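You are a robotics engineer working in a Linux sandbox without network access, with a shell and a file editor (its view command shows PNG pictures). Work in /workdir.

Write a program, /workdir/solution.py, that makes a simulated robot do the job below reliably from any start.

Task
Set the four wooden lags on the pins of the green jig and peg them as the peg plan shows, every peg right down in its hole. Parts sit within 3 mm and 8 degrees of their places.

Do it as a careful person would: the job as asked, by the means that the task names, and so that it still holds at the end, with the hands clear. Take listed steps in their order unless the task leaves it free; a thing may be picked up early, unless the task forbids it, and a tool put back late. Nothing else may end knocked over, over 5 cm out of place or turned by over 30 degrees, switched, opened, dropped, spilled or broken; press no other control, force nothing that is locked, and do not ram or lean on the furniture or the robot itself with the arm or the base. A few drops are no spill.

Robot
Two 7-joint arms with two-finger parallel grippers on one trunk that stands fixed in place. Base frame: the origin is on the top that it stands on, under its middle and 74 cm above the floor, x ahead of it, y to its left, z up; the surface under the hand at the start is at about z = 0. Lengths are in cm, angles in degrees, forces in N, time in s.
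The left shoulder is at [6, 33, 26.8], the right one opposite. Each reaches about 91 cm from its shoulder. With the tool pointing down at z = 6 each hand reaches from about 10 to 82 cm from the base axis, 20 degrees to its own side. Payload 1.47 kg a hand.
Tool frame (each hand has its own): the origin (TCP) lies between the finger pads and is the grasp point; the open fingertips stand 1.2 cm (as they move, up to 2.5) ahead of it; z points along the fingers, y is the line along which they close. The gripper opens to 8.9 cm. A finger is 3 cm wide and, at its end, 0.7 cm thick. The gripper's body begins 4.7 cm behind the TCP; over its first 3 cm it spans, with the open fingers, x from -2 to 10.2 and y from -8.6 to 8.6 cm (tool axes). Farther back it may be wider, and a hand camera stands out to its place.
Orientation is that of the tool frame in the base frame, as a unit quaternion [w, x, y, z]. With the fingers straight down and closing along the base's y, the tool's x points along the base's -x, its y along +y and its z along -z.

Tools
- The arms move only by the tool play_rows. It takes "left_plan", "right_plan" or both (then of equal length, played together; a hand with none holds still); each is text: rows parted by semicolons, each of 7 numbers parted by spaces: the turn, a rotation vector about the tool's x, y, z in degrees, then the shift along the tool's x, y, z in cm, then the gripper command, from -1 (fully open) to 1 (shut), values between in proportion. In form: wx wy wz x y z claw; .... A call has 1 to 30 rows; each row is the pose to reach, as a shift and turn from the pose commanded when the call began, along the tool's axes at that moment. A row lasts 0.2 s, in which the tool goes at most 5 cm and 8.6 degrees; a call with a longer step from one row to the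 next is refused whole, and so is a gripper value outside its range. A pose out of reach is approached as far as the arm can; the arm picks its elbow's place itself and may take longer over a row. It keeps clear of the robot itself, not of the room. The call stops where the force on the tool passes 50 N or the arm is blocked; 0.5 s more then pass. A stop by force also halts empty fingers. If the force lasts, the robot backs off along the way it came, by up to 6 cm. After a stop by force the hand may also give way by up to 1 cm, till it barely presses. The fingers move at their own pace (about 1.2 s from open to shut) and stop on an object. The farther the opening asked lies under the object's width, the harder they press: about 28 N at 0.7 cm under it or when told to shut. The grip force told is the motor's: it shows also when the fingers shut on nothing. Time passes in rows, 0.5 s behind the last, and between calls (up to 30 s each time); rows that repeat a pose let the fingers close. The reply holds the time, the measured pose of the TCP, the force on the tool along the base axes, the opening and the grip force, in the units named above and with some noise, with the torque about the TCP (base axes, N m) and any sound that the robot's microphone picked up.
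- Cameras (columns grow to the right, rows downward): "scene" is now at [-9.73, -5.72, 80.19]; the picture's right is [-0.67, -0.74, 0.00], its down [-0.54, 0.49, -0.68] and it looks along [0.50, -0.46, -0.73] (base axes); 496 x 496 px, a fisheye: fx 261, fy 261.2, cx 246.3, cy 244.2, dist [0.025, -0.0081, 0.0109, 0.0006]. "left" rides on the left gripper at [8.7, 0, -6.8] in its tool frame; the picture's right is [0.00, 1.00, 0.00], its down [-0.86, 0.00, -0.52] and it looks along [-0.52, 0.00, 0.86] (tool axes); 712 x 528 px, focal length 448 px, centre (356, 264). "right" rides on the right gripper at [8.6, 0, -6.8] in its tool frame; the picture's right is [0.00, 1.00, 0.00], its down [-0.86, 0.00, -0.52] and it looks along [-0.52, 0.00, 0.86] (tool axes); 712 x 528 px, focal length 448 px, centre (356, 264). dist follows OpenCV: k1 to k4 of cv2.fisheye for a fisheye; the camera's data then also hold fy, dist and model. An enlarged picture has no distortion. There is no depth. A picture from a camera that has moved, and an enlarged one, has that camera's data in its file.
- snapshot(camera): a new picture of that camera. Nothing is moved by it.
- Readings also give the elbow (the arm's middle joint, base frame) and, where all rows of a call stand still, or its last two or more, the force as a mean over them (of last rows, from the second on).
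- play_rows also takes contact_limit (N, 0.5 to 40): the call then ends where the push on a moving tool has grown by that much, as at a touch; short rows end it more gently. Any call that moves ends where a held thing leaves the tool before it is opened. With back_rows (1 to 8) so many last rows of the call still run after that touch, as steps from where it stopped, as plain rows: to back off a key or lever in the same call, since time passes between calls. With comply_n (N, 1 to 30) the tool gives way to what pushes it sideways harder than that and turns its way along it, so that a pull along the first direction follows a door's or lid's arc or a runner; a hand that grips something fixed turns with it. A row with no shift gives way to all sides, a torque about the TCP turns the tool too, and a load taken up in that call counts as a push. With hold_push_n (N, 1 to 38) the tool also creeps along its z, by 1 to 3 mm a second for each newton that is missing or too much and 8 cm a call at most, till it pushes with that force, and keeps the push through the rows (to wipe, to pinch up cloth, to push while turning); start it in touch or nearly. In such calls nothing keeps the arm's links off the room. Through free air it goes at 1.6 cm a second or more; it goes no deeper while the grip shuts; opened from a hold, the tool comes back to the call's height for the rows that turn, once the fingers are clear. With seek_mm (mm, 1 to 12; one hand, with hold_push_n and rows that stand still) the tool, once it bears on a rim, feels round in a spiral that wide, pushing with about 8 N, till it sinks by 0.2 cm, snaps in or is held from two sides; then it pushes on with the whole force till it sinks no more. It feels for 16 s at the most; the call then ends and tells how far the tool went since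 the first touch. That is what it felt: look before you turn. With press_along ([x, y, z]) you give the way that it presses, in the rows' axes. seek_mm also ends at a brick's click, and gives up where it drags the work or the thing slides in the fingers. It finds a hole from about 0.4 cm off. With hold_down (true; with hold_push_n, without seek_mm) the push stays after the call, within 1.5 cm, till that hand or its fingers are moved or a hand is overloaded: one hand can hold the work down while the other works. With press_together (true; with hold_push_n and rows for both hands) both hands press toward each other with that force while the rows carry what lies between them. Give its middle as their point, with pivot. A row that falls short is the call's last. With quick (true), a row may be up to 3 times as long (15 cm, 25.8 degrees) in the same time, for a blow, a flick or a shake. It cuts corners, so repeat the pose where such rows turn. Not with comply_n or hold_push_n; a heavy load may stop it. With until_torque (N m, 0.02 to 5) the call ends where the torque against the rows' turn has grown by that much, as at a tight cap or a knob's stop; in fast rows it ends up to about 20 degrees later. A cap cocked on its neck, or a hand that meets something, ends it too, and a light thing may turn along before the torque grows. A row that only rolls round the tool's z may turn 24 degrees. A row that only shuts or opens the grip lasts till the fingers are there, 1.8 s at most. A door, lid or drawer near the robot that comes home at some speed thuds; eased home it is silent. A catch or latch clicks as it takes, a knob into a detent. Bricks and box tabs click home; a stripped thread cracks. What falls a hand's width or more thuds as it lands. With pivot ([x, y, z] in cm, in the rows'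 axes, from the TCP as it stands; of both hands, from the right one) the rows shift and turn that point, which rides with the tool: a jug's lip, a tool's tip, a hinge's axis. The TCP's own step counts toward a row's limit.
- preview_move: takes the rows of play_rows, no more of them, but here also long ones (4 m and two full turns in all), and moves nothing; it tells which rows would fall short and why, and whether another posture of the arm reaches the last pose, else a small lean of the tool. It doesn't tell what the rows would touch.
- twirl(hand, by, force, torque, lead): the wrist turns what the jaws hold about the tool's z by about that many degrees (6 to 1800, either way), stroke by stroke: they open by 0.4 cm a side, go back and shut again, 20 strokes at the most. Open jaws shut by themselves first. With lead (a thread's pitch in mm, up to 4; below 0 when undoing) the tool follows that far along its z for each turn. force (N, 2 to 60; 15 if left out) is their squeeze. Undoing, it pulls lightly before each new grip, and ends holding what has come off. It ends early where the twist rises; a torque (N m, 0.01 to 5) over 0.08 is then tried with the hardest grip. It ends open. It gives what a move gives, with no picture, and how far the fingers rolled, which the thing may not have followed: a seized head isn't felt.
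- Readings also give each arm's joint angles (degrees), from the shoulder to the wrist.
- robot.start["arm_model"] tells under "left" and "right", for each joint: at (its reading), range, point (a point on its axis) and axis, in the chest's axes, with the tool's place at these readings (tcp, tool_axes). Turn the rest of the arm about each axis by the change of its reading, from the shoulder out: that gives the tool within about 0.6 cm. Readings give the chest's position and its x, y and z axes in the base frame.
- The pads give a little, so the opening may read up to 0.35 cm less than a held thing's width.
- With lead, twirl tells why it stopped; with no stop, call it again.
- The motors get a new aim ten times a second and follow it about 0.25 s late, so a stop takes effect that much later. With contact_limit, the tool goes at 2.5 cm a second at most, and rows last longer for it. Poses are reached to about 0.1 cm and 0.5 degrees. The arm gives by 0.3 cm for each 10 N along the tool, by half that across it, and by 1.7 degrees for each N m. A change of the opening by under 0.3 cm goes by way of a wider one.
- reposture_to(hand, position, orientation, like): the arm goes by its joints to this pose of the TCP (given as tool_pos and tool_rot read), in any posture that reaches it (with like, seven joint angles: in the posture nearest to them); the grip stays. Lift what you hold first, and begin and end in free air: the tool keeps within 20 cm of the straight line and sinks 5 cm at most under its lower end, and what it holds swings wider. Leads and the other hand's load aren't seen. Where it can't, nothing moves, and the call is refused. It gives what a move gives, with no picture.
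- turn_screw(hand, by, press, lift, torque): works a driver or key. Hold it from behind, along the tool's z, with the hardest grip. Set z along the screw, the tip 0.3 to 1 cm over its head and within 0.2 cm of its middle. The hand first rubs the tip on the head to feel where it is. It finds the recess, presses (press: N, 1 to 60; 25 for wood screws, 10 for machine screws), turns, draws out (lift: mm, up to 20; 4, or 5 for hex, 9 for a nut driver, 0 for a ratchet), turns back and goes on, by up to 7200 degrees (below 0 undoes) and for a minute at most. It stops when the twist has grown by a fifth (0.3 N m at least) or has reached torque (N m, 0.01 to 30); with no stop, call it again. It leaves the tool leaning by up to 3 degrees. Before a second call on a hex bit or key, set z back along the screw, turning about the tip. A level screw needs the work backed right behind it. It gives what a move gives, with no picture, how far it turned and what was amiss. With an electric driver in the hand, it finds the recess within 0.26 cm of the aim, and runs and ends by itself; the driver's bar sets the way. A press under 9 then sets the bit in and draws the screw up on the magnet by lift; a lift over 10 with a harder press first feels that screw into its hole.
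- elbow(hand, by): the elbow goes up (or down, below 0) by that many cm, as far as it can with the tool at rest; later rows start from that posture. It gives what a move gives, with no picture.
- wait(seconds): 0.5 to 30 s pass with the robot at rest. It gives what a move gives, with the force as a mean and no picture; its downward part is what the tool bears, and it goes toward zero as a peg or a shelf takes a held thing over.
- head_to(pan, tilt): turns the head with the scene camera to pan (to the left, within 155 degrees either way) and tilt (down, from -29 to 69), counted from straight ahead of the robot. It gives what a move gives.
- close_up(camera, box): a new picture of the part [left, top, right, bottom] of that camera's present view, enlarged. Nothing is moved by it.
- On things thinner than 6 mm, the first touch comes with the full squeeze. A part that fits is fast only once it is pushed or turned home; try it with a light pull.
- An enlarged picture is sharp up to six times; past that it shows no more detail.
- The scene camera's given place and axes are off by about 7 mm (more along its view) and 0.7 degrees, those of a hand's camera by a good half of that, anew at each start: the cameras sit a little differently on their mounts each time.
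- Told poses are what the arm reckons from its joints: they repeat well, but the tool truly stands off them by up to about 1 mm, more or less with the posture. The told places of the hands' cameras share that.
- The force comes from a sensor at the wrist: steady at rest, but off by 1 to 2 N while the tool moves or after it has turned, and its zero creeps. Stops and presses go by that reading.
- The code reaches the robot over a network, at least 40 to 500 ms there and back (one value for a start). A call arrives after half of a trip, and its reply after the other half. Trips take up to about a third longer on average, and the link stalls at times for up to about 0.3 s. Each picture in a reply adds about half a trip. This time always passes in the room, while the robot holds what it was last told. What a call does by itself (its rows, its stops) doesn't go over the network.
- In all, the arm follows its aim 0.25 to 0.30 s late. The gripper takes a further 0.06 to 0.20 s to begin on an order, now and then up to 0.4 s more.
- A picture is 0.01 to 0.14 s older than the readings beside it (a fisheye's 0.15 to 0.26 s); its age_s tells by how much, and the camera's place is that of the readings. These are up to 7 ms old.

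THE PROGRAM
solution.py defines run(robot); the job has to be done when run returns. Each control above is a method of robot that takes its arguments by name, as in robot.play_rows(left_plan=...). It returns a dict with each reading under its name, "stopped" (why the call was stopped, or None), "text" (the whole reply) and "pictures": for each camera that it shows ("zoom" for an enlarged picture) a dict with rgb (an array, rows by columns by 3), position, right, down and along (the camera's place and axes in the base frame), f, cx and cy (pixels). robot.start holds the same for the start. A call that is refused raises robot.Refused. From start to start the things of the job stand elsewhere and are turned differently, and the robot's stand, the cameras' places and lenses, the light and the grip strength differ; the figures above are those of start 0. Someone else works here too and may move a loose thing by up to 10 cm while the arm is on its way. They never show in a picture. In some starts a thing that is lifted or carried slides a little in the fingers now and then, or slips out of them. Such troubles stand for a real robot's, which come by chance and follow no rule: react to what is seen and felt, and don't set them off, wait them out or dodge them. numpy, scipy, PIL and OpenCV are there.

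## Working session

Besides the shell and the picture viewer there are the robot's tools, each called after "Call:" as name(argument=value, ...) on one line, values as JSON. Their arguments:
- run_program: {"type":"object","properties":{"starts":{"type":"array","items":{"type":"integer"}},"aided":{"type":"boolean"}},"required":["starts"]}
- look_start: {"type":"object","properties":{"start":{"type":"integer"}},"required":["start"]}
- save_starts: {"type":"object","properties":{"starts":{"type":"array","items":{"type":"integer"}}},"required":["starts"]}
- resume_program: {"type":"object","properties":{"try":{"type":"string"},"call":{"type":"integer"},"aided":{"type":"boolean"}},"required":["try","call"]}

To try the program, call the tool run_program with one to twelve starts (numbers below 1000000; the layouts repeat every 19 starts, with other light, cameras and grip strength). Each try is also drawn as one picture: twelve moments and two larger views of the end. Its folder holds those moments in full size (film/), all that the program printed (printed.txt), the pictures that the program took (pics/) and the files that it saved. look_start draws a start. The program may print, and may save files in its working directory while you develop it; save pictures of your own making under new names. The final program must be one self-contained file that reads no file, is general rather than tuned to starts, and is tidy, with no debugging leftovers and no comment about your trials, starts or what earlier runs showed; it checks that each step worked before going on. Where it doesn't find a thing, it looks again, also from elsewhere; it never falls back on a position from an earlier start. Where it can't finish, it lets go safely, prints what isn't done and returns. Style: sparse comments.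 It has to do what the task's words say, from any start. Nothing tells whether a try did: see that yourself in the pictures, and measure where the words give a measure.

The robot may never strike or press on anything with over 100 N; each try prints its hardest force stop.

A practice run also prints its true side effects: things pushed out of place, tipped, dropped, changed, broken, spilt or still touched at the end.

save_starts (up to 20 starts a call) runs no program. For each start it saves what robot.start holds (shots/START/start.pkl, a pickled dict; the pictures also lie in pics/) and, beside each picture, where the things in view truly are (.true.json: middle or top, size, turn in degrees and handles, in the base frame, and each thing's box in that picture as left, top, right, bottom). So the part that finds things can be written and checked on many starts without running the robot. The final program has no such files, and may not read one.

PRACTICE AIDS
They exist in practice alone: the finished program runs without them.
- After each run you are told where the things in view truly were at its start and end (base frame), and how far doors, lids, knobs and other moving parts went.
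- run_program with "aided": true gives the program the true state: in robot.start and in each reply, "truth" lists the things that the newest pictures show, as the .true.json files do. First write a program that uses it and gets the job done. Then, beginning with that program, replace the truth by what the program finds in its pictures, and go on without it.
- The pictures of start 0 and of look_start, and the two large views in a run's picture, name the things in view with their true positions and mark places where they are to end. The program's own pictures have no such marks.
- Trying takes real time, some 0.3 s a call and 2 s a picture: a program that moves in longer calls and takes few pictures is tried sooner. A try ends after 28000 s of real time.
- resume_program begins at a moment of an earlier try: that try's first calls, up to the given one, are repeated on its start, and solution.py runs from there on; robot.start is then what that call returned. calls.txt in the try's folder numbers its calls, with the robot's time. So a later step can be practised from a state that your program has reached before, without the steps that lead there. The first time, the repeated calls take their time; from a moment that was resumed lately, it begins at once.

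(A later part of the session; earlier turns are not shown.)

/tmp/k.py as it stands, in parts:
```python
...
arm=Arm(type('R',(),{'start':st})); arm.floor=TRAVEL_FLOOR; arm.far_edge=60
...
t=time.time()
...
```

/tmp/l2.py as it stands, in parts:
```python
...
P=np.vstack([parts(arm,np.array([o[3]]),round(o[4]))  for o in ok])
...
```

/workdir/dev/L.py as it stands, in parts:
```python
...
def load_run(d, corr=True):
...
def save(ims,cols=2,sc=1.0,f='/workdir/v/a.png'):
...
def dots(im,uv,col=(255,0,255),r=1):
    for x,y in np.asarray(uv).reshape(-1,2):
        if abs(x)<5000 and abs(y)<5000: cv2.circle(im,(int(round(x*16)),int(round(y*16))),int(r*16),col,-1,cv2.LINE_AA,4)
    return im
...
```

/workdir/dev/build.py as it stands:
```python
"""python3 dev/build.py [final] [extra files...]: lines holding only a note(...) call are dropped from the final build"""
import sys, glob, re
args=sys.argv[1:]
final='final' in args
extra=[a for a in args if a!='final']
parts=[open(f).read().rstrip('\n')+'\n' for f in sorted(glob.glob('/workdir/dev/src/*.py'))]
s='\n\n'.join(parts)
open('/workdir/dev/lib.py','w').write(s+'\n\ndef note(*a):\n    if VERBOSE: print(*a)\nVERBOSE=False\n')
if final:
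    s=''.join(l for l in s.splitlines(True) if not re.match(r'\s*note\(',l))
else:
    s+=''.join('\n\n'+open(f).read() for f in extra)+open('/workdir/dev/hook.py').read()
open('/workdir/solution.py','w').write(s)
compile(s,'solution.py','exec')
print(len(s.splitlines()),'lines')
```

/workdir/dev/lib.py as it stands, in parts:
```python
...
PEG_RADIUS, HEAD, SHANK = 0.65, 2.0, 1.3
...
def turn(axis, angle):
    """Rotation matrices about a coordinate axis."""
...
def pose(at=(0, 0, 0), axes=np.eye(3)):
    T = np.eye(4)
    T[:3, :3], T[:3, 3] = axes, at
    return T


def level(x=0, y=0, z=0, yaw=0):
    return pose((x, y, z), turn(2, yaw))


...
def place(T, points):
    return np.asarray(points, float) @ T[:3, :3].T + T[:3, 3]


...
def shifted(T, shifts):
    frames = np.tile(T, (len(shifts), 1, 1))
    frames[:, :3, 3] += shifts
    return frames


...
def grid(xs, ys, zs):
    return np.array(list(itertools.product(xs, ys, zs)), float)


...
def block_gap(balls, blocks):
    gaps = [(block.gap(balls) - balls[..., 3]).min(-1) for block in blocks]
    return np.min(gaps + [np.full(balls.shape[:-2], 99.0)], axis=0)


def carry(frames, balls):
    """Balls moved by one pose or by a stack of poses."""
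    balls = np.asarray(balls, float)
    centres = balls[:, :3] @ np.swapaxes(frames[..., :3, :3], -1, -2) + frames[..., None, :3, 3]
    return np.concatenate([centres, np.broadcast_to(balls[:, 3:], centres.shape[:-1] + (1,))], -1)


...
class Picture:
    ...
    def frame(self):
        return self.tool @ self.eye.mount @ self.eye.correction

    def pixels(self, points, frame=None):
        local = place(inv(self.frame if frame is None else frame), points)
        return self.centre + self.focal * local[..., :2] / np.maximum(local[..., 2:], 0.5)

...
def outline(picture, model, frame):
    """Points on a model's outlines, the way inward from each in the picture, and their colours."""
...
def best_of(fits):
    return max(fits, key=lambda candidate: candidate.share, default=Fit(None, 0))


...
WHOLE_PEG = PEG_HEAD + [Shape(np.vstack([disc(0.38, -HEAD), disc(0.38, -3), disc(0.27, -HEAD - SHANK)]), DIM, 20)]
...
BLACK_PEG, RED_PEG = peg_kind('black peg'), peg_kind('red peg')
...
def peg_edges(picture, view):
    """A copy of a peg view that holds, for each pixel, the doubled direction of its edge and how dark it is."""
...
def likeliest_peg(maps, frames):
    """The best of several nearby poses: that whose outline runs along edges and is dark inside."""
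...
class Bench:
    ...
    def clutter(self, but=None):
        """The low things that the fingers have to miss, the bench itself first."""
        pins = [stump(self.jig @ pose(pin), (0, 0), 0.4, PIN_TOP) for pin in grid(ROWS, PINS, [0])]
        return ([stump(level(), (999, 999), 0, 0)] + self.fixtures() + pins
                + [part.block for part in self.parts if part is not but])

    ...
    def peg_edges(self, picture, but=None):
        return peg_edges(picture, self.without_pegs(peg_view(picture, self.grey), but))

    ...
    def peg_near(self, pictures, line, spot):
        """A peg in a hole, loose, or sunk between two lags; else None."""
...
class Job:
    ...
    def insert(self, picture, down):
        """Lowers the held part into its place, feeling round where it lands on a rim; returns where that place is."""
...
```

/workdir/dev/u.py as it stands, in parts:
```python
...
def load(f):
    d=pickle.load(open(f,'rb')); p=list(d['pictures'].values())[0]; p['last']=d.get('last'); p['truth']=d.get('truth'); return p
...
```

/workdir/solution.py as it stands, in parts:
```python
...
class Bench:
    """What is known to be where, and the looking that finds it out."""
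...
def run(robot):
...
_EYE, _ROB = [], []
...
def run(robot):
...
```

```bash
cd /workdir && cat dev/src/d_fit.py; sed -n 1,24p runs/034_start1008/notes.txt | cut -c1-200
```

```text
# Fitting models to pictures. A model is a list of convex shapes, each with a mix of red, green and
# blue that is stronger inside it than around it; some show only from the side that they face.

Shape = namedtuple('Shape', 'corners colour count facing', defaults=[None])
Fit = namedtuple('Fit', 'frame share')
# Free axes of a fit: 0 to 2 are shifts along x, y and z, 3 to 5 turns about them.
SLID, MOVED, FLAT, RAISED = (0, 1), (0, 1, 2), (0, 1, 5), (0, 1, 2, 5)
PITCHED, FREE = (0, 1, 2, 4, 5), (0, 1, 2, 3, 4, 5)


def slab(half, heights, x=0.0, y=0.0):
    return grid([x - half[0], x + half[0]], [y - half[1], y + half[1]], heights)


def disc(radius, z, x=0.0, y=0.0):
    return circle(32) * radius + [x, y, z]


def outline(picture, model, frame):
    """Points on a model's outlines, the way inward from each in the picture, and their colours."""
    points, inward, colours = [], [], []
    camera = unit(place(inv(frame), picture.frame[:3, 3]))
    for corners, colour, count, facing in model:
        if facing is not None and camera @ facing < 0.3:
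            continue
        pixels = picture.pixels(place(frame, corners))
        ring = cv2.convexHull(pixels.astype(np.float32), returnPoints=False).ravel()
        ring = np.r_[ring, ring[0]]
        steps = np.diff(pixels[ring], axis=0)
        gone = np.r_[0, np.cumsum(norm(steps, axis=1) + 1e-6)]
        spots = np.interp((np.arange(count) + 0.5) / count * gone[-1], gone, np.arange(len(ring)))
        k = spots.astype(int)
        points.append(corners[ring[k]] + (spots - k)[:, None] * np.diff(corners[ring], axis=0)[k])
        inward.append(unit(steps[k]) @ [[0, 1], [-1, 0]])
        colours += [colour] * count
    return np.vstack(points), np.vstack(inward), np.array(colours, np.float32)


def likeness(picture, model, frames, width=2.0):
    """For each of several nearby poses, how well the picture's edges agree with the model (at most 1)."""
    frames = np.asarray(frames)
    points, inward, colours = outline(picture, model, frames[len(frames) // 2])
    pixels = picture.pixels(carry(frames, balls_at(points))[..., :3])
    inside, outside = sample(picture.rgb, pixels + width * inward), sample(picture.rgb, pixels - width * inward)
    contrast = ((inside - outside) * colours).sum(-1) / ((inside + outside).mean(-1) + 20)
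    seen = sample(picture.free, pixels) > 0
    return (np.tanh(8 * contrast) * seen).sum(1) / np.maximum(seen.sum(1), 0.25 * len(points))


def likeliest(pictures, model, frames, step):
    """The best of poses that lie about a step apart."""
    scores = np.mean([likeness(p, model, frames, max(1.5, 0.8 * step * p.scale(frames[0]))) for p in pictures], axis=0)
    return Fit(frames[scores.argmax()], scores.max())


def best_shift(pictures, model, frame, reach, step):
    return likeliest(pictures, model, shifted(frame, squares(reach, step)), step)


def best_of(fits):
    return max(fits, key=lambda candidate: candidate.share, default=Fit(None, 0))


def edges(picture, model, frame, reach):
    """The visible outline points, the steepest edge near each, the way across it and whether it is distinct."""
    traced = outline(picture, model, frame)
    points, inward, colours = (part[picture.sees(place(frame, traced[0]))] for part in traced)
    pixels = picture.pixels(place(frame, points))
    span = int(2 * max(reach * picture.scale(frame), 2)) + 4
    offsets = np.arange(-span, span + 1) / 2
    profile = sample(picture.rgb, pixels[:, None] + offsets[:, None] * inward[:, None])
    slope = ndimage.gaussian_filter1d((profile * colours[:, None]).sum(-1), 1.6, order=1, axis=1, mode='nearest')
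    peak = slope[:, 4:-4].argmax(1) + 4
    low, top, high = (slope[np.arange(len(peak)), peak + k] for k in (-1, 0, 1))
    offset = offsets[peak] + np.clip((high - low) / np.maximum(2 * top - low - high, 1e-6), -1, 1) / 4
    return points, pixels + offset[:, None] * inward, inward, (top > 0.9) & (top >= np.maximum(low, high))


def misfit(pictures, found, frame, nudge=np.eye(4)):
    """Distances in pixels between the edges found and the model's."""
    return np.concatenate([((picture.pixels(place(frame, points), picture.frame @ nudge) - pixels) * inward).sum(1)[ok]
                           for picture, (points, pixels, inward, ok) in zip(pictures, found)])


def solve(errors, count):
    rough = least_squares(errors, np.zeros(count), loss='soft_l1', max_nfev=15).x
    return least_squares(errors, rough, loss='cauchy', f_scale=0.7, max_nfev=15).x


def fit(pictures, model, frame, free=FLAT, reach=0.3):
    """Refines a pose along its free axes; the share is that of the visible outline which lies on an edge."""
    axes = np.eye(6)[list(free)]
    stiffness = axes @ [0.5, 0.5, 0.5, 0.03, 0.03, 0.03]
    for window in (reach, reach / 2, min(reach / 2, 0.08)):
        found = [edges(picture, model, frame, window) for picture in pictures]
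        step = solve(lambda v: np.r_[misfit(pictures, found, frame @ twist(v @ axes)), v * stiffness], len(axes))
        frame = frame @ twist(step @ axes)
    visible = max(sum(len(points) for points, *_ in found), 0.2 * sum(shape.count for shape in model))
    tolerance = max(1.3, 0.07 * pictures[0].scale(frame))
    return Fit(frame, (abs(misfit(pictures, found, frame)) < tolerance).sum() / visible)

[10s c7 p3] jig [ 23.14 -33.1 ] -0.13
[14s c9 p4] card [ 47.11 -30.18  13.85] -10.37 00b 01b 04b 06r 11b 12b 15b 22b 23b 24b 30b 33b 35b 
[28s c15 p7] calibrated 0.87 [ 23.01 -32.99] 0.02 [-0.2   0.02  0.59 -0.18  0.54 -0.03]
[28s c15 p7] guess True True [ 11.18 -10.95   0.7 ] 82.10
[28s c15 p7] guess True True [24.55 -4.16  0.7 ] 90.54
[28s c15 p7] guess True True [18.91 -6.17  0.7 ] 92.82
[28s c15 p7] guess True True [30.41 -5.81  0.7 ] -93.60
[36s c19 p9] rack 0.97
[36s c19 p9] socket in the rack 0.91 0.97 [-0.   -0.   -0.11]
[36s c19 p9] socket in the rack 0.92 1.00 [-0.01  0.   -0.11]
[36s c19 p9] socket in the rack 0.92 1.00 [-0.02 -0.   -0.05]
[36s c19 p9] socket in the rack 0.94 0.94 [-0.02  0.   -0.05]
[36s c19 p9] socket in the rack 0.92 0.99 [-0.01  0.01 -0.07]
[36s c19 p9] socket in the rack 0.92 0.99 [-0.02  0.01 -0.07]
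[36s c19 p9] socket in the rack 0.92 0.95 [-0.01  0.   -0.02]
[36s c19 p9] socket in the rack 0.94 1.00 [ 0.    0.   -0.06]
[36s c19 p9] socket in the rack 0.92 1.00 [ 0.    0.01 -0.06]
[36s c19 p9] socket in the rack 0.99 1.00 [ 0.01  0.01 -0.02]
[36s c19 p9] socket in the rack 0.96 1.00 [-0.01  0.02 -0.13]
[36s c19 p9] socket in the rack 0.99 1.00 [-0.   -0.01 -0.1 ]
[36s c19 p9] socket in the rack 0.96 0.97 [ 0.01  0.   -0.05]
[36s c19 p9] STOCK 0 l[ 11.2 -11.    0.7]t0 l[24.6 -4.2  0.7]t0 l[18.9 -6.2  0.7]t0 l[30.4 -5.8  0.7]t0 rack 13 undone 17
[36s c19 p9] MOVE lag [30.41 -5.81  0.7 ] -> 0 [ 16.71 -33.     2.3 ] cost 7.34 grip 5.40 [-7.46  0.    1.66] [ 53. -25.  13. 165. -13.  78. 160.]
[49s c23 p10] sight 1.00 [ 0.05 -0.01  0.  ]
```

```bash
cd /workdir && sed -n 23,115p runs/034_start1008/notes.txt | grep -v "socket in" | cut -c1-160; cat dev/ex.py; cat dev/t_ch.py | head -60
```

```text
[36s c19 p9] MOVE lag [30.41 -5.81  0.7 ] -> 0 [ 16.71 -33.     2.3 ] cost 7.34 grip 5.40 [-7.46  0.    1.66] [ 53. -25.  13. 165. -13.  78. 160.]
[49s c23 p10] sight 1.00 [ 0.05 -0.01  0.  ]
[54s c26 p11] sight 0.98 [0.04 0.01 0.  ]
[55s c27 p11] gripped 2.60 25.60 [-0.3, -0.2, 0.3]
[60s c30 p12] heldshare 0.94
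[60s c30 p12] held [-0.01  0.02 -0.    0.    0.16  0.07]
[60s c30 p12] centre -0.01
[60s c30 p12] mark 0.66 [-0.07 -0.03 -0.05]
[61s c32 p13] heldshare 0.99
[61s c32 p13] held [ 0.    0.   -0.01  0.   -0.06  0.01]
[61s c32 p13] centre -0.01
[61s c32 p13] mark 0.47 [-0.05 -0.02 -0.04]
[65s c34 p13] down -0.04 [0.0, 0.2, -0.4]
[68s c37 p14] seat 0 1.00 0.08 0.09
[68s c37 p14] MOVE lag [24.55 -4.16  0.7 ] -> 1 [ 20.91 -33.     2.3 ] cost 3.33 grip 1.25 [-1.35  0.    1.56] [ 51. -20.   1. 167. -29.  77. 160.]
[74s c40 p15] sight 1.00 [ 0.07 -0.02  0.  ]
[78s c43 p16] sight 1.00 [-0.03 -0.    0.  ]
[80s c44 p16] gripped 2.60 25.90 [-0.1, 0.0, 0.2]
[84s c47 p17] heldshare 0.97
[84s c47 p17] held [-0.01  0.   -0.01 -0.    0.15 -0.08]
[84s c47 p17] centre -0.00
[84s c47 p17] mark 0.74 [-0.04 -0.02  0.  ]
[85s c49 p18] heldshare 0.99
[85s c49 p18] held [ 0.   -0.   -0.01 -0.   -0.08  0.02]
[85s c49 p18] centre 0.00
[85s c49 p18] mark 0.68 [-0.06 -0.    0.04]
[89s c51 p18] down -0.05 [0.3, 0.0, 0.6]
[92s c54 p19] seat 1 0.99 0.09 0.05
[92s c54 p19] MOVE lag [18.91 -6.17  0.7 ] -> 2 [ 25.11 -32.99   2.3 ] cost 2.27 grip 0.50 [-0.61  0.    1.71] [ 35. -31.  -2. 170. -32.  66. 144.]
[96s c57 p20] sight 1.00 [0.03 0.03 0.  ]
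[100s c60 p21] sight 0.98 [ 0.02 -0.04  0.  ]
[102s c61 p21] gripped 2.60 26.10 [-0.3, -0.2, 1.6]
[106s c64 p22] heldshare 0.98
[106s c64 p22] held [ 0.   -0.   -0.05  0.   -0.03 -0.03]
[106s c64 p22] centre 0.00
[106s c64 p22] mark 0.71 [-0.01 -0.03  0.01]
[107s c66 p23] heldshare 0.97
[107s c66 p23] held [-0.    0.   -0.   -0.   -0.07 -0.  ]
[107s c66 p23] centre 0.00
[107s c66 p23] mark 0.66 [-0.   -0.01  0.01]
[112s c68 p23] down -0.03 [-0.2, -0.1, -0.3]
[114s c71 p24] seat 2 0.98 0.08 0.02
[114s c71 p24] MOVE lag [ 11.18 -10.95   0.7 ] -> 3 [ 29.31 -32.99   2.3 ] cost 3.54 grip 0.65 [0.55 0.   1.56] [ 51. -50. -48. 169. -52.  66. 136.]
[117s c74 p25] sight 0.98 [0.01 0.04 0.  ]
[122s c77 p26] sight 0.95 [ 0.01 -0.06  0.  ]
[123s c78 p26] gripped 2.60 25.60 [-0.1, -0.3, 0.2]
[126s c80 p26] INJECT lag [ 18.49 -14.92  12.58]
[129s c82 p26] SETBACK the part slipped out of the fingers
[134s c87 p28] seat 0 0.91 0.04 0.12
[134s c87 p28] seat 1 0.94 0.06 0.20
[134s c87 p28] seat 2 0.97 0.02 0.19
[134s c87 p28] seat 3 0.06 0.44 -0.14
[136s c89 p29] guess True False [ 17.92 -14.59   2.4 ] 92.89
[146s c91 p30] confirm True 0.98 [ 17.94 -14.48   3.07] [-0.16  0.01  0.99]
[151s c95 p32] rack 0.99
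[151s c95 p32] STOCK 0 l[ 17.9 -14.6   2.4]t9 rack 13 undone 14
[151s c95 p32] MOVE lag [ 17.93 -14.6    2.38] -> 3 [ 29.31 -32.99   2.3 ] cost 2.90 grip 1.40 [1.9 0.  1.7] [ 16. -32.  -1. 170. -31.  54. 126.]
[156s c98 p33] sight 0.99 [-0.   -0.02  0.  ]
[161s c101 p34] sight 0.91 [ 0.02 -0.01  0.  ]
[162s c102 p34] gripped 2.60 26.20 [0.0, 0.0, 0.0]
[168s c106 p35] heldshare 1.00
[168s c106 p35] held [ 0.03 -0.   -0.03 -0.    0.09  0.08]
[168s c106 p35] centre -0.00
[168s c106 p35] mark 0.60 [ 0.02 -0.01 -0.04]
[169s c108 p36] heldshare 0.98
[169s c108 p36] held [ 0.01  0.    0.01  0.    0.01 -0.  ]
[169s c108 p36] centre -0.00
[169s c108 p36] mark 0.64 [ 0.03 -0.01 -0.05]
[174s c110 p36] down -0.01 [-0.9, 0.3, -0.1]
[176s c113 p37] seat 3 1.00 0.08 0.05
[176s c113 p37] MOVE black peg [ 24.96 -50.51   2.15] -> (0, 4) [ 16.67 -35.26   3.35] cost 3.39 grip 1 [-1.06  0.    1.16] [-47. -23.  38. 160.  10.  81. 168.]
[180s c116 p38] sight 0.95 [0.02 0.04 0.  ]
[186s c119 p38] gripped 1.27 25.70 [0.0, 0.2, 0.0]
[189s c122 p39] mark 0.97 [ 0.02 -0.06 -0.06]
[193s c124 p39] down 0.01 [0.2, 0.4, 0.8]
[195s c127 p40] socket (0, 4) 0.71 1.00 [-0.01  0.04  0.  ]
[195s c127 p40] MOVE black peg [ 20.96 -50.52   2.15] -> (0, 1) [ 16.67 -28.36   3.35] cost 2.09 grip 0 [-0.71  0.    1.21] [ 25. -32.  20. 167.  -2.  76. 160.]
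[199s c130 p41] sight 1.00 [ 0.02 -0.03  0.  ]
[204s c133 p41] gripped 1.27 26.10 [0.1, -0.1, 0.3]
[207s c135 p41] INJECT peg [ 23.61 -38.96  10.68]
import sys,os; sys.path.insert(0,'/workdir/dev')
from L import *
def mkbench(R,st):
    b=Bench(R.arm,R.eye); b.jig,b.rack,b.grey=st['jig'],st['rack'],st['grey']
    K={'lag':LAG,'black peg':BLACK_PEG,'red peg':RED_PEG}
    b.parts=[Part(LAG_ON_EDGE if e else K[n],f,pl) for n,e,f,pl in st['parts']]
    return b
def cases(names=None):
    for f in sorted(glob.glob('/workdir/dev/ex_*.pkl')):
        name=f.split('ex_')[1][:-4]
        if names and name not in names: continue
        R=load_run(name); es=[e for e in R.log if 'shot' in e]
        for i,st in enumerate(pickle.load(open(f,'rb'))):
            if len(st['pics'])<2: continue
            b=mkbench(R,st); line=st['line']
            spot=line[np.argmax(block_gap(balls_at(line)[:,None],b.clutter())>0.5)]
            T={tuple(t['centre']):t for k in st['pics'] for t in es[k-1]['out'].get('truth') or [] if t['name'].endswith('peg')}
            T=[t for c,t in T.items() if all(norm(p.middle-c)>0.6 for p in b.pegs) and norm((spot-c)[:2])<3.5]
            yield types.SimpleNamespace(name=name,i=i,R=R,b=b,line=line,spot=spot,ks=st['pics'],truth=T[0] if T else None)
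if __name__=='__main__':
    for c in cases():
        t=c.truth
        print(c.name[4:],c.i,c.ks[0],place(inv(c.b.jig),c.spot).round(1),t and (t['name'][0],t['centre'],t['yaw'],t['tilt']))
from t_mc import *
def get(s):
    f=f'/tmp/state{s}.pkl'
    job=state(s); return job
job=get(int(sys.argv[1])); b=job.bench; rng=np.random.default_rng(0); cl=b.clutter()+job.arm.tall_things
n=0
while n<int(sys.argv[2]):
    x,y,yaw=rng.uniform(-9,8),rng.uniform(-15.5,-12.4),rng.uniform(-180,180)
    f=b.jig@level(x,y,0,yaw)@level(1.3)@LYING
    if not 0<block_gap(balls_at(place(f,PEG_SKIN)),cl[1:])<0.06: continue
    n+=1; p=Part(BLACK_PEG,f); t0=time.process_time()
    G=[g for g in job.grips(p,[p],cl) if g.slack]; t1=time.process_time()
    ok=[g for g in G if (u:=job.roomy([p],g,g.opening,cl)) and job.reachable(u,g,g.opening)]
    print('%.1f %.2f %4.0f'%(x,y+13.96,yaw),len(G),len(ok),'%.1fs'%(t1-t0),[(round(float(g.cost),1),(f@g.hold)[:3,2].round(2).tolist()) for g in ok[:2]],flush=True)
```

```bash
cd /workdir && cat dev/replay.py; cat dev/hook.py; cat dev/p_inject.py; python3 - <<'E'
import sys; sys.path.insert(0,'dev')
from L import *
R=load_run('034_start1008')
for k in (119,120,121):
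    print(k,[(t['name'],t.get('centre'),t.get('yaw'),t.get('tilt')) for t in R.P[k].truth if 'peg' in t['name'] and 'plan' not in t['name']])
print(R.P[119].truth[0])
E
for d in runs/*_start*; do if grep -q INJECT $d/notes.txt 2>/dev/null; then echo -n "$(basename $d):$(grep -c examine $d/notes.txt) "; fi; done
```

```text
"""python3 dev/replay.py sol_016 016_start1: replays a run offline, pickling the state at each examine"""
import sys, glob, pickle, importlib, os, copy, types
sys.path.insert(0,'/workdir/dev')
import numpy as np
from PIL import Image
S=importlib.import_module(sys.argv[1]); name=sys.argv[2]; d='/workdir/runs/'+name
L=pickle.load(open(d+'/log.pkl','rb'))
files=[f for f in glob.glob(d+'/pics/*.png') if not f.split('/')[-1].startswith('000_')]
files.sort(key=lambda f:int(f.split('/')[-1].split('_')[0]))
class Rob:
    class Refused(Exception): pass
    def __init__(s):
        s.start=L['start']; s.k=0
        s.start['pictures']['right']['rgb']=np.array(Image.open(d+'/pics/000_right.png').convert('RGB'))
    def __getattr__(s,n):
        def call(**kw):
            e=L['log'][s.k]; s.k+=1
            assert e['name']==n,(s.k,e['name'],n)
            if 'refused' in e: raise s.Refused(e['refused'])
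            o=dict(e['out'])
            if 'shot' in e:
                o['pictures']={'right':dict(e['shot'],rgb=np.array(Image.open(files[e['pic']-1]).convert('RGB')))}
            return o
        return call
out=[]
ex=S.Bench.examine
def examine(self,line):
    r=S._ROB[0]; p0=r.pics
    st=dict(line=line,jig=self.jig,rack=self.rack,grey=self.grey,parts=[(p.kind.name,p.kind is S.LAG_ON_EDGE,p.frame,p.place) for p in self.parts])
    ex(self,line)
    st['pics']=list(range(p0+1,r.pics+1)); out.append(st)
    pickle.dump(out,open(f'/workdir/dev/ex_{name}.pkl','wb'))
S.Bench.examine=examine
os.makedirs('/tmp/rp_'+name,exist_ok=True); os.chdir('/tmp/rp_'+name)
if os.path.exists('notes.txt'): os.remove('notes.txt')
S.run(Rob())
print(len(out))


# ---- development hooks (not part of the final file) ----
import pickle as _pickle, time as _time, traceback as _tb
_run = run


class _Logged:
    def __init__(self, robot):
        self._r, self.start, self.Refused = robot, robot.start, robot.Refused
        self.last, self.n, self.log, self.pics = robot.start, 0, [], 0

    def __getattr__(self, name):
        f = getattr(self._r, name)

        def call(**kw):
            self.n += 1
            try:
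                o = f(**kw)
            except self.Refused as e:
                self.log.append(dict(n=self.n, name=name, kw=kw, refused=str(e)))
                note('REFUSED', name, str(e)[:150])
                raise
            if 'right_tool_pos' in o:
                self.last = o
            e = dict(n=self.n, name=name, kw=kw, out={k: v for k, v in o.items() if k != 'pictures'})
            if o.get('pictures'):
                self.pics += 1
                p = list(o['pictures'].values())[0]
                e['shot'] = {k: v for k, v in p.items() if k != 'rgb'}
                e['pic'] = self.pics
                e['opening'] = self.last['right_opening']
                e['correction'] = _EYE[0].correction.copy() if _EYE else np.eye(4)
            self.log.append(e)
            return o
        return call


_EYE, _ROB = [], []
_eye_init = Eye.__init__


def _init(self, *a):
    _eye_init(self, *a)
    _EYE.append(self)


Eye.__init__ = _init


def note(*a):
    r = _ROB[0]
    with np.printoptions(precision=2, suppress=True, linewidth=200):
        with open('notes.txt', 'a') as f:
            print(f"[{r.last.get('time', 0):.0f}s c{r.n} p{r.pics}]", *[f'{x:.2f}' if isinstance(x, float) else x for x in a], file=f)


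def run(robot):
    if 'right' not in robot.start['pictures']:
        robot.start['pictures'] = robot.snapshot(camera='right')['pictures']
    r = _Logged(robot)
    _ROB.append(r)
    try:
        _run(r)
    except Exception:
        note(_tb.format_exc())
        print(_tb.format_exc()[-900:])
    finally:
        start = {k: v for k, v in robot.start.items() if k != 'pictures'}
        start['pictures'] = {c: {k: v for k, v in p.items() if k != 'rgb'} for c, p in robot.start.get('pictures', {}).items()}
        _pickle.dump(dict(start=start, log=r.log), open('log.pkl', 'wb'))
        note('END cpu', _time.process_time())
# dev only: lets go of carried parts at random, to practise the recovery
_travel, _INJ = Arm.travel, {}


def _travel_inj(self, goal):
    if not _INJ:
        _INJ.update(rng=np.random.default_rng(int(self.robot.start['pictures']['right']['rgb'].sum()) + SEED), lag=N_LAG, peg=N_PEG)
    rng, what = _INJ['rng'], 'lag' if len(self.load) > 10 else 'peg'
    if len(self.load) and _INJ[what] and rng.random() < P_DROP[what]:
        _INJ[what] -= 1
        path = [self.joints] + self.route(goal)
        f = rng.uniform(*SPAN) * (len(path) - 1)
        k = min(int(f), len(path) - 2)
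        at = lambda u: path[k] + min(u, 1) * (path[k + 1] - path[k])
        _travel(self, at(f - k))
        T = self.chain.frames(at(f - k + 0.2))[-1]
        step = T[:3, 3] - self.aim[:3, 3]
        T = pose(unit(step) * min(norm(step), 3)) @ self.aim
        note('INJECT', what, self.aim[:3, 3])
        self.load = self.load[:0]
        self.claw = 1 - 2 * (self.opening + 0.8) / FULL_OPENING
        self.glide(T, step=0.8)
        self.set_opening(0)
        raise Setback('the part slipped out of the fingers')
    _travel(self, goal)


Arm.travel = _travel_inj
119 [('black peg', [13.0, -54.5, 2.2], -90.0, 0), ('red peg', [16.7, -39.9, 3.4], -50.0, 0), ('black peg', [23.9, -47.0, 1.1], -70.0, 59), ('black peg', [23.0, -38.8, 2.9], -70.0, 0), ('black peg', [20.9, -37.6, 3.4], -90.0, 0), ('black peg', [21.0, -58.5, 2.2], -90.0, 0), ('black peg', [20.9, -30.7, 3.4], -31.0, 0), ('black peg', [25.0, -58.5, 2.2], -90.0, 0)]
120 [('black peg', [13.0, -54.5, 2.2], -90.0, 0), ('black peg', [13.0, -58.5, 2.2], -90.0, 0), ('red peg', [16.7, -39.9, 3.4], -50.0, 0), ('black peg', [23.9, -47.0, 1.1], -70.0, 59), ('black peg', [17.0, -58.5, 2.2], -90.0, 0), ('black peg', [23.0, -38.8, 2.9], -70.0, 0), ('black peg', [20.9, -37.6, 3.4], -90.0, 0), ('black peg', [21.0, -58.5, 2.2], -90.0, 0), ('black peg', [25.0, -58.5, 2.2], -90.0, 0)]
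121 [('red peg', [16.7, -39.9, 3.4], -50.0, 0), ('black peg', [23.9, -47.0, 1.1], -70.0, 59), ('black peg', [23.0, -38.8, 2.9], -70.0, 0), ('black peg', [20.9, -37.6, 3.4], -90.0, 0), ('black peg', [16.6, -35.2, 3.4], -120.0, 0), ('black peg', [20.9, -30.7, 3.4], -31.0, 0), ('black peg', [25.0, -58.5, 2.2], -90.0, 0)]
{'name': 'dobby lag', 'centre': [29.3, -33.0, 2.3], 'size': [21.2, 2.6, 1.4], 'yaw': -90.0, 'tilt': 0, 'foot_top_z': [1.6, 3.0]}
016_start0:6 016_start1:193 016_start2:39 016_start5:3 017_start1:21 017_start2:7 017_start4:5 017_start7:11 019_start15:84 019_start16:192 019_start17:52 019_start18:37 020_start0:9 020_start1:4 020_start16:5 020_start3:9 023_start0:17 023_start1:27 034_start1000:4 034_start1001:16 034_start1002:36 034_start1003:65 034_start1004:21 034_start1005:9 034_start1006:5 034_start1007:3 034_start1008:279 034_start1009:6 
```

```bash
cd /workdir && cat > dev/replay2.py <<'E'
"""python3 dev/replay2.py 034_start1008: replays a run offline with its own program, pickling the state at each examine"""
import os; os.environ['OMP_NUM_THREADS']=os.environ['OPENBLAS_NUM_THREADS']='1'
import sys, glob, pickle, importlib.util, re
import numpy as np
from PIL import Image
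name=sys.argv[1]; d='/workdir/runs/'+name
spec=importlib.util.spec_from_file_location('S',d+'/solution.py'); S=importlib.util.module_from_spec(spec); sys.modules['S']=S; sys.dont_write_bytecode=True; spec.loader.exec_module(S)
L=pickle.load(open(d+'/log.pkl','rb')); N=open(d+'/notes.txt').read()
files=[f for f in glob.glob(d+'/pics/*.png') if not f.split('/')[-1].startswith('000_')]
files.sort(key=lambda f:int(f.split('/')[-1].split('_')[0]))
class Stop(BaseException): pass
class Rob:
    class Refused(Exception): pass
    def __init__(s):
        s.start=L['start']; s.k=0
        s.start['pictures']['right']['rgb']=np.array(Image.open(d+'/pics/000_right.png').convert('RGB'))
    def __getattr__(s,n):
        def call(**kw):
            if s.k>=len(L['log']): raise Stop('end')
            e=L['log'][s.k]; s.k+=1
            if e['name']!=n: raise Stop((s.k,e['name'],n))
            if 'refused' in e: raise s.Refused(e['refused'])
            o=dict(e['out'])
            if 'shot' in e:
                o['pictures']={'right':dict(e['shot'],rgb=np.array(Image.open(files[e['pic']-1]).convert('RGB')))}
            return o
        return call
out=[]
ex=S.Bench.examine
def examine(self,line):
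    r=S._ROB[0]; p0=r.pics
    st=dict(line=line,jig=self.jig,rack=self.rack,grey=self.grey,parts=[(p.kind.name,p.kind is S.LAG_ON_EDGE,p.frame,p.place) for p in self.parts],
            corr=self.eye.correction.copy(),others=getattr(self,'others',None) and self.others.tree.data,card=getattr(self.arm.tall_things[0],'face',None))
    ex(self,line)
    st['pics']=list(range(p0+1,r.pics+1)); out.append(st)
S.Bench.examine=examine
cp=S.confirm_peg
def confirm_peg(*a):
    m=re.search(r' c%d p\d+\] peg (\S+) (\S+) (\S+) (\S+) \['%S._ROB[0].n,N)
    return None if m and float(m[4])<0.05 else cp(*a)
S.confirm_peg=confirm_peg
os.makedirs('/tmp/rp_'+name,exist_ok=True); os.chdir('/tmp/rp_'+name)
if os.path.exists('notes.txt'): os.remove('notes.txt')
try: S.run(Rob())
except Stop as e: print('stop',e)
pickle.dump(out,open(f'/workdir/dev/ex_{name}.pkl','wb'))
print(name,len(out),'of',N.count('examine'))
E
ls runs | grep -E "^(034|023|020|019|017)_start" | xargs -P2 -n1 timeout 560 python3 dev/replay2.py 2>&1 | grep -v -E "Setback|All lags|Not done"
```

```text
Still running in the background as job /tmp/bash_jobs.1000/521ee5af6898 (pid 12271).
```

```bash
cd /workdir && cat /tmp/bash_jobs.1000/521ee5af6898/stdout; ls -la dev/ex_*; ps aux | grep replay2 | head -5
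```

```text
-rw-r--r-- 1 agent agent  16464 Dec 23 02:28 dev/ex_016_start0.pkl
-rw-r--r-- 1 agent agent  96499 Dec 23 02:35 dev/ex_016_start1.pkl
-rw-r--r-- 1 agent agent  50115 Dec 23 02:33 dev/ex_016_start2.pkl
-rw-r--r-- 1 agent agent  11085 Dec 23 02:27 dev/ex_016_start5.pkl
-rw-r--r-- 1 agent agent  76876 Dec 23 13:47 dev/ex_017_start1.pkl
-rw-r--r-- 1 agent agent  55054 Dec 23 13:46 dev/ex_017_start2.pkl
-rw-r--r-- 1 agent agent  27186 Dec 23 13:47 dev/ex_017_start4.pkl
-rw-r--r-- 1 agent agent  38472 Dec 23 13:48 dev/ex_017_start7.pkl
-rw-r--r-- 1 agent agent 148026 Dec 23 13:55 dev/ex_019_start15.pkl
-rw-r--r-- 1 agent agent 109408 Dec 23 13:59 dev/ex_019_start17.pkl
-rw-r--r-- 1 agent agent  92596 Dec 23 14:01 dev/ex_019_start18.pkl
-rw-r--r-- 1 agent agent  33039 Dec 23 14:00 dev/ex_020_start0.pkl
-rw-r--r-- 1 agent agent  39355 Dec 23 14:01 dev/ex_020_start1.pkl
-rw-r--r-- 1 agent agent  24476 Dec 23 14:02 dev/ex_020_start16.pkl
-rw-r--r-- 1 agent agent  43456 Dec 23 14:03 dev/ex_020_start3.pkl
-rw-r--r-- 1 agent agent 140615 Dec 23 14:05 dev/ex_023_start0.pkl
-rw-r--r-- 1 agent agent 540178 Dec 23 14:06 dev/ex_023_start1.pkl
-rw-r--r-- 1 agent agent  49017 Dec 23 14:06 dev/ex_034_start1000.pkl
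agent    12276  0.0  0.0   3528  2412 ?        S    13:45   0:00 xargs -P2 -n1 timeout 560 python3 dev/replay2.py
agent    12533  0.0  0.0   7696  3268 ?        S    14:06   0:00 timeout 560 python3 dev/replay2.py 034_start1001
agent    12536  0.0  0.0   7696  3232 ?        S    14:06   0:00 timeout 560 python3 dev/replay2.py 034_start1002
```

```bash
cd /workdir && cat /tmp/bash_jobs.1000/521ee5af6898/stdout | tr '\n' ';'; ls dev/ex_034*8*
sed -i 's/    st\[.pics.\]=list(range(p0+1,r.pics+1)); out.append(st)/&\n    if len(out)>=int(os.environ.get("MOST",9999)): raise Stop("enough")/' dev/replay2.py
(MOST=150 timeout 570 python3 dev/replay2.py 034_start1008 & MOST=45 timeout 570 python3 dev/replay2.py 019_start16; wait) 2>&1 | grep -v Setback
```

```text
017_start2 7 of 7;017_start4 5 of 5;017_start1 21 of 21;017_start7 11 of 11;019_start15 84 of 84;019_start17 52 of 52;020_start0 9 of 9;019_start18 37 of 37;020_start1 4 of 4;020_start16 5 of 5;020_start3 9 of 9;023_start0 17 of 17;034_start1000 4 of 4;023_start1 27 of 27;034_start1001 16 of 16;034_start1002 36 of 36;034_start1003 65 of 65;034_start1005 9 of 9;034_start1004 21 of 21;034_start1007 3 of 3;034_start1006 5 of 5;034_start1009 6 of 6;stop enough
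019_start16 45 of 192
stop enough
034_start1008 150 of 279ls: cannot access 'dev/ex_034*8*': No such file or directory
```

```bash
cd /workdir && ls dev/ex_*.pkl | wc -l && cat > dev/t_det.py <<'E'
from ex2 import *
from multiprocessing import Pool
import time
def one(k):
    c=case(*k); P=[c.R.P[j] for j in c.ks]; got=[]
    lib.note=lambda *a: got.append(a) if a[0]=='peg' else None
    t=time.process_time(); p=c.b.peg_near(P,c.line,c.spot)
    return dict(k=k,ks=c.ks,truth=c.truth,off=c.off,spot=c.spot,rel=place(inv(c.b.jig),c.truth['centre'] if c.truth else c.spot),frame=p and p.frame,mid=p and p.middle,place=p and p.place,note=got[-1][1:] if got else None,t=time.process_time()-t)
if __name__=='__main__':
    K=keys(); C={k:case(*k) for k in K}
    pos=[k for k in K if C[k].off<2.2]; neg=[k for k in K if C[k].off>90]
    print(len(K),len(pos),len(neg),flush=True)
    sel={'pos':pos,'neg':neg,'neg3':neg[::3]}[sys.argv[1]]
    with Pool(2) as pool: out=pool.map(one,sel,1)
    pickle.dump(out,open(f'/tmp/det_{sys.argv[1]}_{sys.argv[2]}.pkl','wb'))
E
cat > dev/t_detshow.py <<'E'
import pickle,sys,numpy as np
np.set_printoptions(precision=1,suppress=True)
O=pickle.load(open(f'/tmp/det_{sys.argv[1]}_{sys.argv[2]}.pkl','rb')); lim=float(sys.argv[3]); ok=0
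for o in O:
    t=o['truth']; n=o['note']
    if t:
        err=np.linalg.norm(o['mid']-t['centre']) if o['frame'] is not None else 9
        tilt=np.degrees(np.arccos(np.clip(o['frame'][2,2],-1,1))) if o['frame'] is not None else -1
        good=err<0.6 and abs(tilt-t['tilt'])<27; ok+=good
        if not good or (n and n[3]<lim): print(o['k'][0][:3],o['k'][0][9:],o['k'][1],'p%d'%o['ks'][0],o['rel'],'t%d'%t['tilt'],'off%.1f'%o['off'],'OK' if good else 'BAD','%.1f t%d'%(err,tilt),n and '%.2f %.2f %.2f %.3f e%.1f t%d'%(*n[:4],np.linalg.norm(n[4]-t['centre']),n[5]))
    else:
        ok+=o['frame'] is None
        if o['frame'] is not None or (n and n[3]>lim): print(o['k'][0][:3],o['k'][0][9:],o['k'][1],'p%d'%o['ks'][0],o['rel'],o['mid'],n and '%.2f %.2f %.2f %.3f'%n[:4],n and n[4])
print(ok,'of',len(O),'mean time %.1f'%np.mean([o['t'] for o in O]))
E
python3 dev/build.py final >/dev/null; cd dev && timeout 570 python3 t_det.py pos a && python3 t_detshow.py pos a 0.085
```

```text
28
707 373 314
```

```bash
cd /workdir/dev && python3 - <<'E'
from ex2 import *
import collections
K=keys(); C={k:case(*k) for k in K}
G=collections.defaultdict(list)
for k in K:
    c=C[k]
    if c.off<2.2: G[k[0],tuple(np.round(np.array(c.truth['centre'])/0.6))].append(k)
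print(len(G),sorted((len(v) for v in G.values()),reverse=True)[:30])
pos=[k for v in G.values() for k in (v[:2]+[v[len(v)//2],v[-1]] if len(v)>4 else v)]
neg=[k for k in K if C[k].off>90]
print(len(pos),len(neg))
pickle.dump(dict(pos=pos,neg=neg,neg3=neg[::3]),open('/workdir/dev/det_keys.pkl','wb'))
E
python3 - <<'E'
import re
s=open('/workdir/dev/t_det.py').read()
a=s.index("    K=keys()"); b=s.index("    with Pool")
open('/workdir/dev/t_det.py','w').write(s[:a]+"    sel=pickle.load(open('/workdir/dev/det_keys.pkl','rb'))[sys.argv[1]]\n"+s[b:])
E
python3 t_det.py pos a && python3 t_detshow.py pos a 0.085
```

```text
149 [15, 13, 12, 11, 11, 10, 10, 10, 9, 8, 8, 7, 6, 6, 6, 5, 5, 4, 4, 4, 4, 4, 4, 4, 4, 4, 4, 4, 3, 3]
289 314
Still running in the background as job /tmp/bash_jobs.1000/b2269c3ee177 (pid 13185).
```

```bash
cd /workdir/dev && cat > t_detshow.py <<'E'
import pickle,sys,numpy as np,collections
np.set_printoptions(precision=1,suppress=True)
O=pickle.load(open(f'/tmp/det_{sys.argv[1]}_{sys.argv[2]}.pkl','rb')); lim=float(sys.argv[3]); ok=0; G=collections.defaultdict(list)
for o in O:
    t=o['truth']; n=o['note']
    if t:
        err=np.linalg.norm(o['mid']-t['centre']) if o['frame'] is not None else 9
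        tilt=np.degrees(np.arccos(np.clip(o['frame'][2,2],-1,1))) if o['frame'] is not None else -1
        good=err<0.6 and abs(tilt-t['tilt'])<27; ok+=good
        right=n and np.linalg.norm(n[4]-t['centre'])<0.6 and abs(n[5]-t['tilt'])<27
        G[o['k'][0],tuple(np.round(np.array(t['centre'])/0.6))].append((o,good,'%d%s%s'%(o['k'][1],'+' if good else 'W' if err<9 else 'r' if right else '-',n and '%.0f'%(n[3]*1000) or '')))
    else:
        ok+=o['frame'] is None
        if o['frame'] is not None or (n and n[3]>lim): print(o['k'][0][:3],o['k'][0][9:],o['k'][1],'p%d'%o['ks'][0],o['rel'],o['mid'],n and '%.2f %.2f %.2f %.3f'%n[:4],n and n[4])
bad=0
for (name,_),v in G.items():
    if not all(g for _,g,_ in v): o=v[0][0]; print(name[1:3],name[9:],o['rel'],'t%d'%o['truth']['tilt'],*[s for *_,s in v])
    bad+=not any(g for _,g,_ in v)
print(ok,'of',len(O),'groups',len(G),'never',bad,'mean time %.1f'%np.mean([o['t'] for o in O]))
E
python3 t_detshow.py pos a 0
```

```text
17 1 [ 4.1 -6.8  2.9] t0 7W95 10W95 13+81
17 7 [  5.3 -14.6   0.7] t90 6r17 8+144 10+121
19 15 [  4.5 -14.2   0.7] t90 4+127 6+125 13-23 15-45
19 15 [  5.1 -14.    1.9] t69 9W90 25W86
19 16 [  1.3 -13.9   0.7] t90 4+139 7+97 9-21 12-46
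19 16 [  2.8 -14.6   0.9] t68 38W79 42-45 44-37
19 17 [ -5.8 -14.8   0.7] t90 12W88 30+95 42+109
20 16 [ -5.2 -13.    1.7] t0 2W128 3+115
34 1003 [ -0.2 -14.2   1.7] t0 0+90 1r68 34r67 64+72
34 1003 [ -7.3 -13.9   0.7] t90 23r44 33+108
34 1005 [-1.3 -4.   3.7] t90 4-16 5+91
34 1006 [-1.   0.6  3.6] t89 2-8 3+167
34 1008 [-0.  -5.8  2.9] t0 0r40 35W77 91W88 134+77
34 1008 [  0.9 -14.    1.1] t59 16-28 17-34 92r30 138r43
263 of 289 groups 149 never 3 mean time 5.4
```

```bash
cd /workdir/dev && cat > t_true.py <<'E'
from ex2 import *
def true_pose(c,maps):
    t=c.truth; m=level(z=(HEAD+SHANK)/2)
    F=[likeliest_peg(maps,shifted(pose(t['centre'],turn(2,y)@turn(1,t['tilt']))@m,grid(*[[-.1,0,.1]]*3))) for y in range(0,360,6)]
    cl=c.b.clutter()
    return best_of([f for f in F if block_gap(carry(f.frame,BLACK_PEG.balls),cl)>-0.4])
if __name__=='__main__':
    ims=[]
    for a in sys.argv[1:]:
        n,i=a.split(':'); c=case(n,int(i)); P=[c.R.P[j] for j in c.ks]; maps=[c.b.peg_edges(p) for p in P]
        f=true_pose(c,maps); print(a,f.share,[likeliest_peg([m],f.frame[None]).share for m in maps])
        row=[]
        for p,m in zip(P,maps):
            u,v=p.pixels(np.array(c.truth['centre'])).round().astype(int); s=60
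            pts=p.pixels(place(f.frame,outline(p,WHOLE_PEG,f.frame)[0]))
            for im,dot in ((255*(p.rgb/160).clip(0,1)**0.7,0),(np.dstack([np.hypot(m.rgb[...,0],m.rgb[...,1])*400]*2+[m.rgb[...,2]*200]),1)):
                im=np.pad(im.clip(0,255),((s,s),(s,s),(0,0)))[v:v+2*s,u:u+2*s]; im=cv2.resize(im.astype(np.uint8),None,fx=2,fy=2)
                row.append(dots(im,(pts-[u-s,v-s]+.25)*2,(255,0,0)) if dot else im)
        ims+=row+[row[0]*0]*(6-len(row))
    save(ims,6)
E
python3 t_true.py 034_start1008:16 034_start1008:0 019_start16:42 019_start15:13 034_start1003:23
```

```text
034_start1008:16 0.11745396374889358 [np.float64(0.07886314217851235), np.float64(0.1192876103687698), np.float64(0.15429729349565854)]
034_start1008:0 0.17788681710484638 [np.float64(0.15210328245244306), np.float64(0.19224635157916672), np.float64(0.18891439106970231)]
019_start16:42 0.0779048050729806 [np.float64(0.10720742763620944), np.float64(0.07829235663567163), np.float64(0.048362605417066946)]
019_start15:13 0.08263784861223404 [np.float64(0.08514998515272729), np.float64(0.08389929804041268), np.float64(0.07882307328801923)]
034_start1003:23 0.2110977065644643 [np.float64(0.16719394064715726), np.float64(0.20373156236550832), np.float64(0.2625092797773799)]
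```

View /workdir/v/a.png

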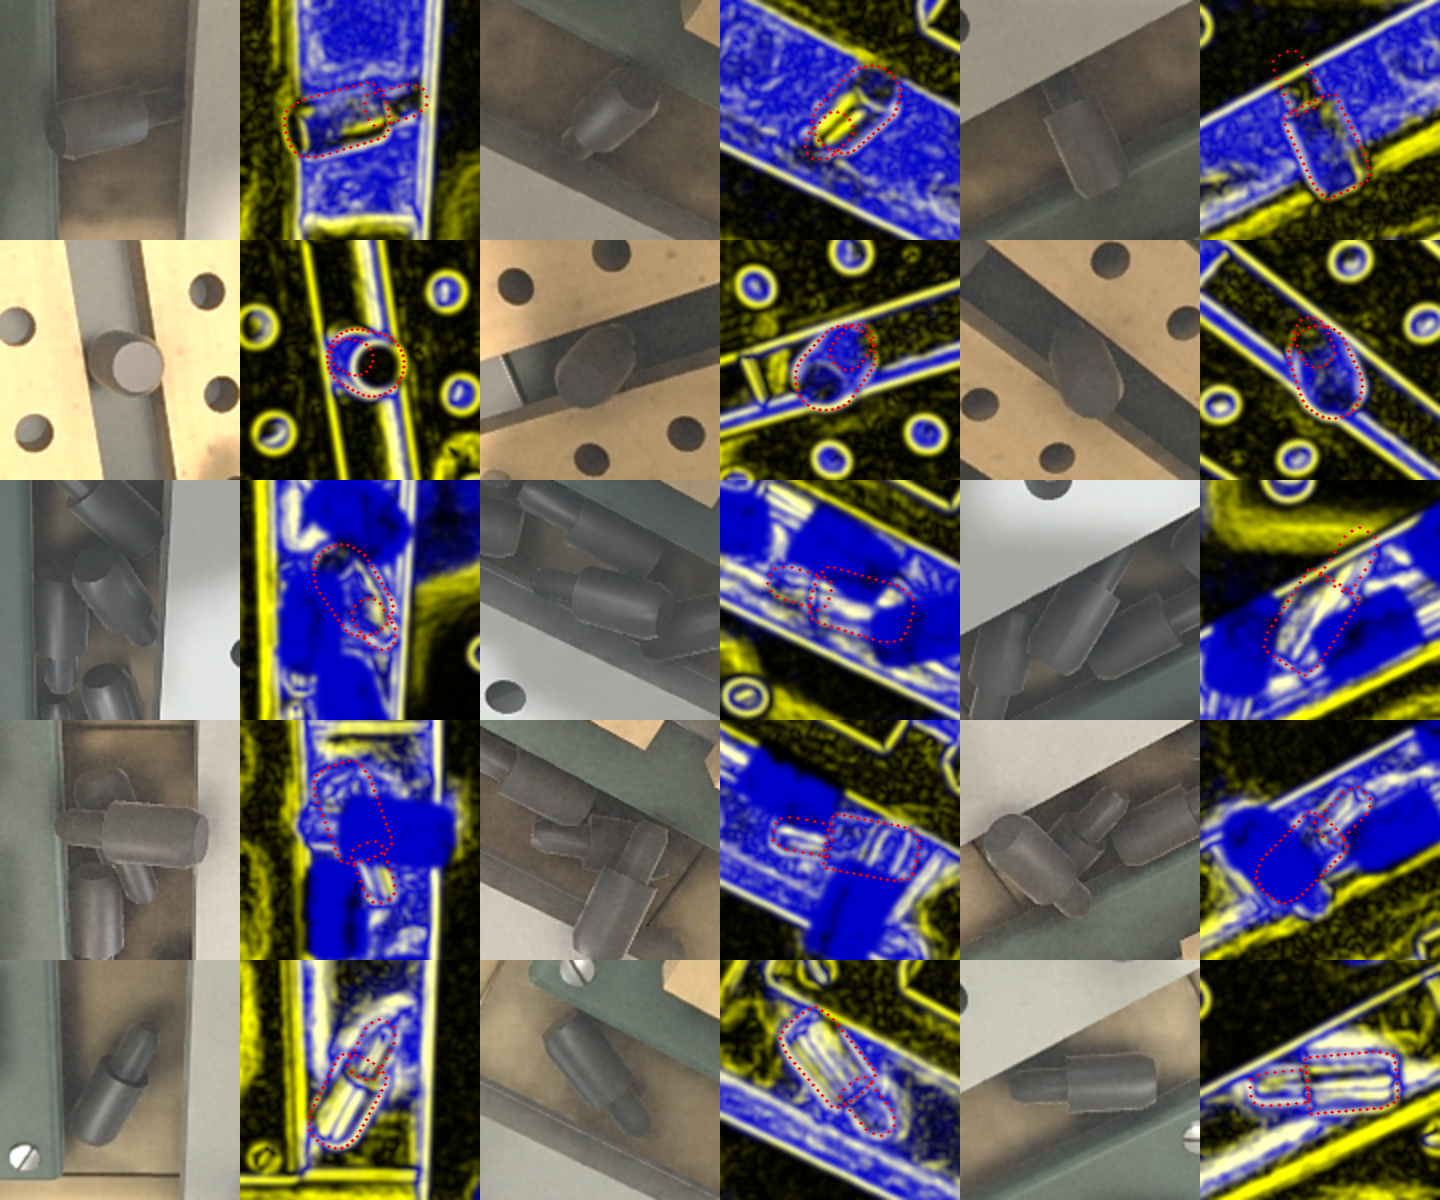

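```bash
cd /workdir/dev && cat > t_chroma.py <<'E'
from t_true import *
def chroma(p,grey):
    w=cv2.GaussianBlur(p.rgb,(0,0),1.5)*np.exp([grey[0],0,grey[1]]).astype(np.float32)
    r,g,b=w.transpose(2,0,1)
    return r-b,g-(r+b)/2,g
if __name__=='__main__':
    ims=[]
    for a in sys.argv[1:]:
        n,i=a.split(':'); c=case(n,int(i)); P=[c.R.P[j] for j in c.ks]; row=[]
        print(a,c.b.grey,np.exp(c.b.grey[2]))
        for p in P:
            u,v=p.pixels(np.array(c.truth['centre'])).round().astype(int); s=60
            w,g,l=chroma(p,c.b.grey); print('  ',p.rgb[v,u],w[v,u],g[v,u])
            for im in (255*(p.rgb/160).clip(0,1)**0.7,np.dstack([128+w*6-g*6,128+g*14,128-w*6-g*6])):
                im=np.pad(im.clip(0,255),((s,s),(s,s),(0,0)))[v:v+2*s,u:u+2*s]; row.append(cv2.resize(im.astype(np.uint8),None,fx=2,fy=2))
        ims+=row+[row[0]*0]*(6-len(row))
    save(ims,6)
E
python3 t_chroma.py 034_start1008:16 034_start1008:0 034_start1003:1 017_start7:6 019_start17:12 020_start16:2
```

```text
034_start1008:16 [-0.075  0.134  4.702] 110.18952
   [40. 38. 34.] -2.862629 -0.44436264
   [56. 55. 53.] -8.14642 -1.5544701
   [36. 35. 32.] -3.2508354 -0.6802864
034_start1008:0 [-0.077  0.132  4.513] 91.234
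   [100.  90.  80.] 0.32831573 -2.147728
   [29. 27. 23.] 0.21570969 -0.08929825
   [33. 31. 28.] -2.4262867 -0.7441139
034_start1003:1 [-0.016  0.103  4.756] 116.25343
   [27. 27. 26.] -1.2763367 -0.2876339
   [27. 27. 27.] -2.1425438 -0.29956436
   [33. 33. 33.] -4.031513 -1.0640106
017_start7:6 [-0.074  0.128  5.019] 151.20726
   [50. 45. 40.] -0.19241714 -0.8973999
   [48. 43. 39.] 0.10728073 -0.39471054
   [33. 31. 28.] -2.322445 -0.50107193
019_start17:12 [-0.09   0.101  4.858] 128.71494
   [23. 21. 19.] -0.29441643 -0.38191795
   [57. 51. 47.] 0.09438324 -1.2668953
   [46. 42. 36.] 0.3593216 0.82104874
020_start16:2 [0.018 0.019 4.701] 110.08198
   [29. 29. 29.] 0.4420948 0.21819305
   [30. 30. 31.] -0.8480072 -0.25364876
   [34. 34. 34.] -0.9142456 -0.63045883
```

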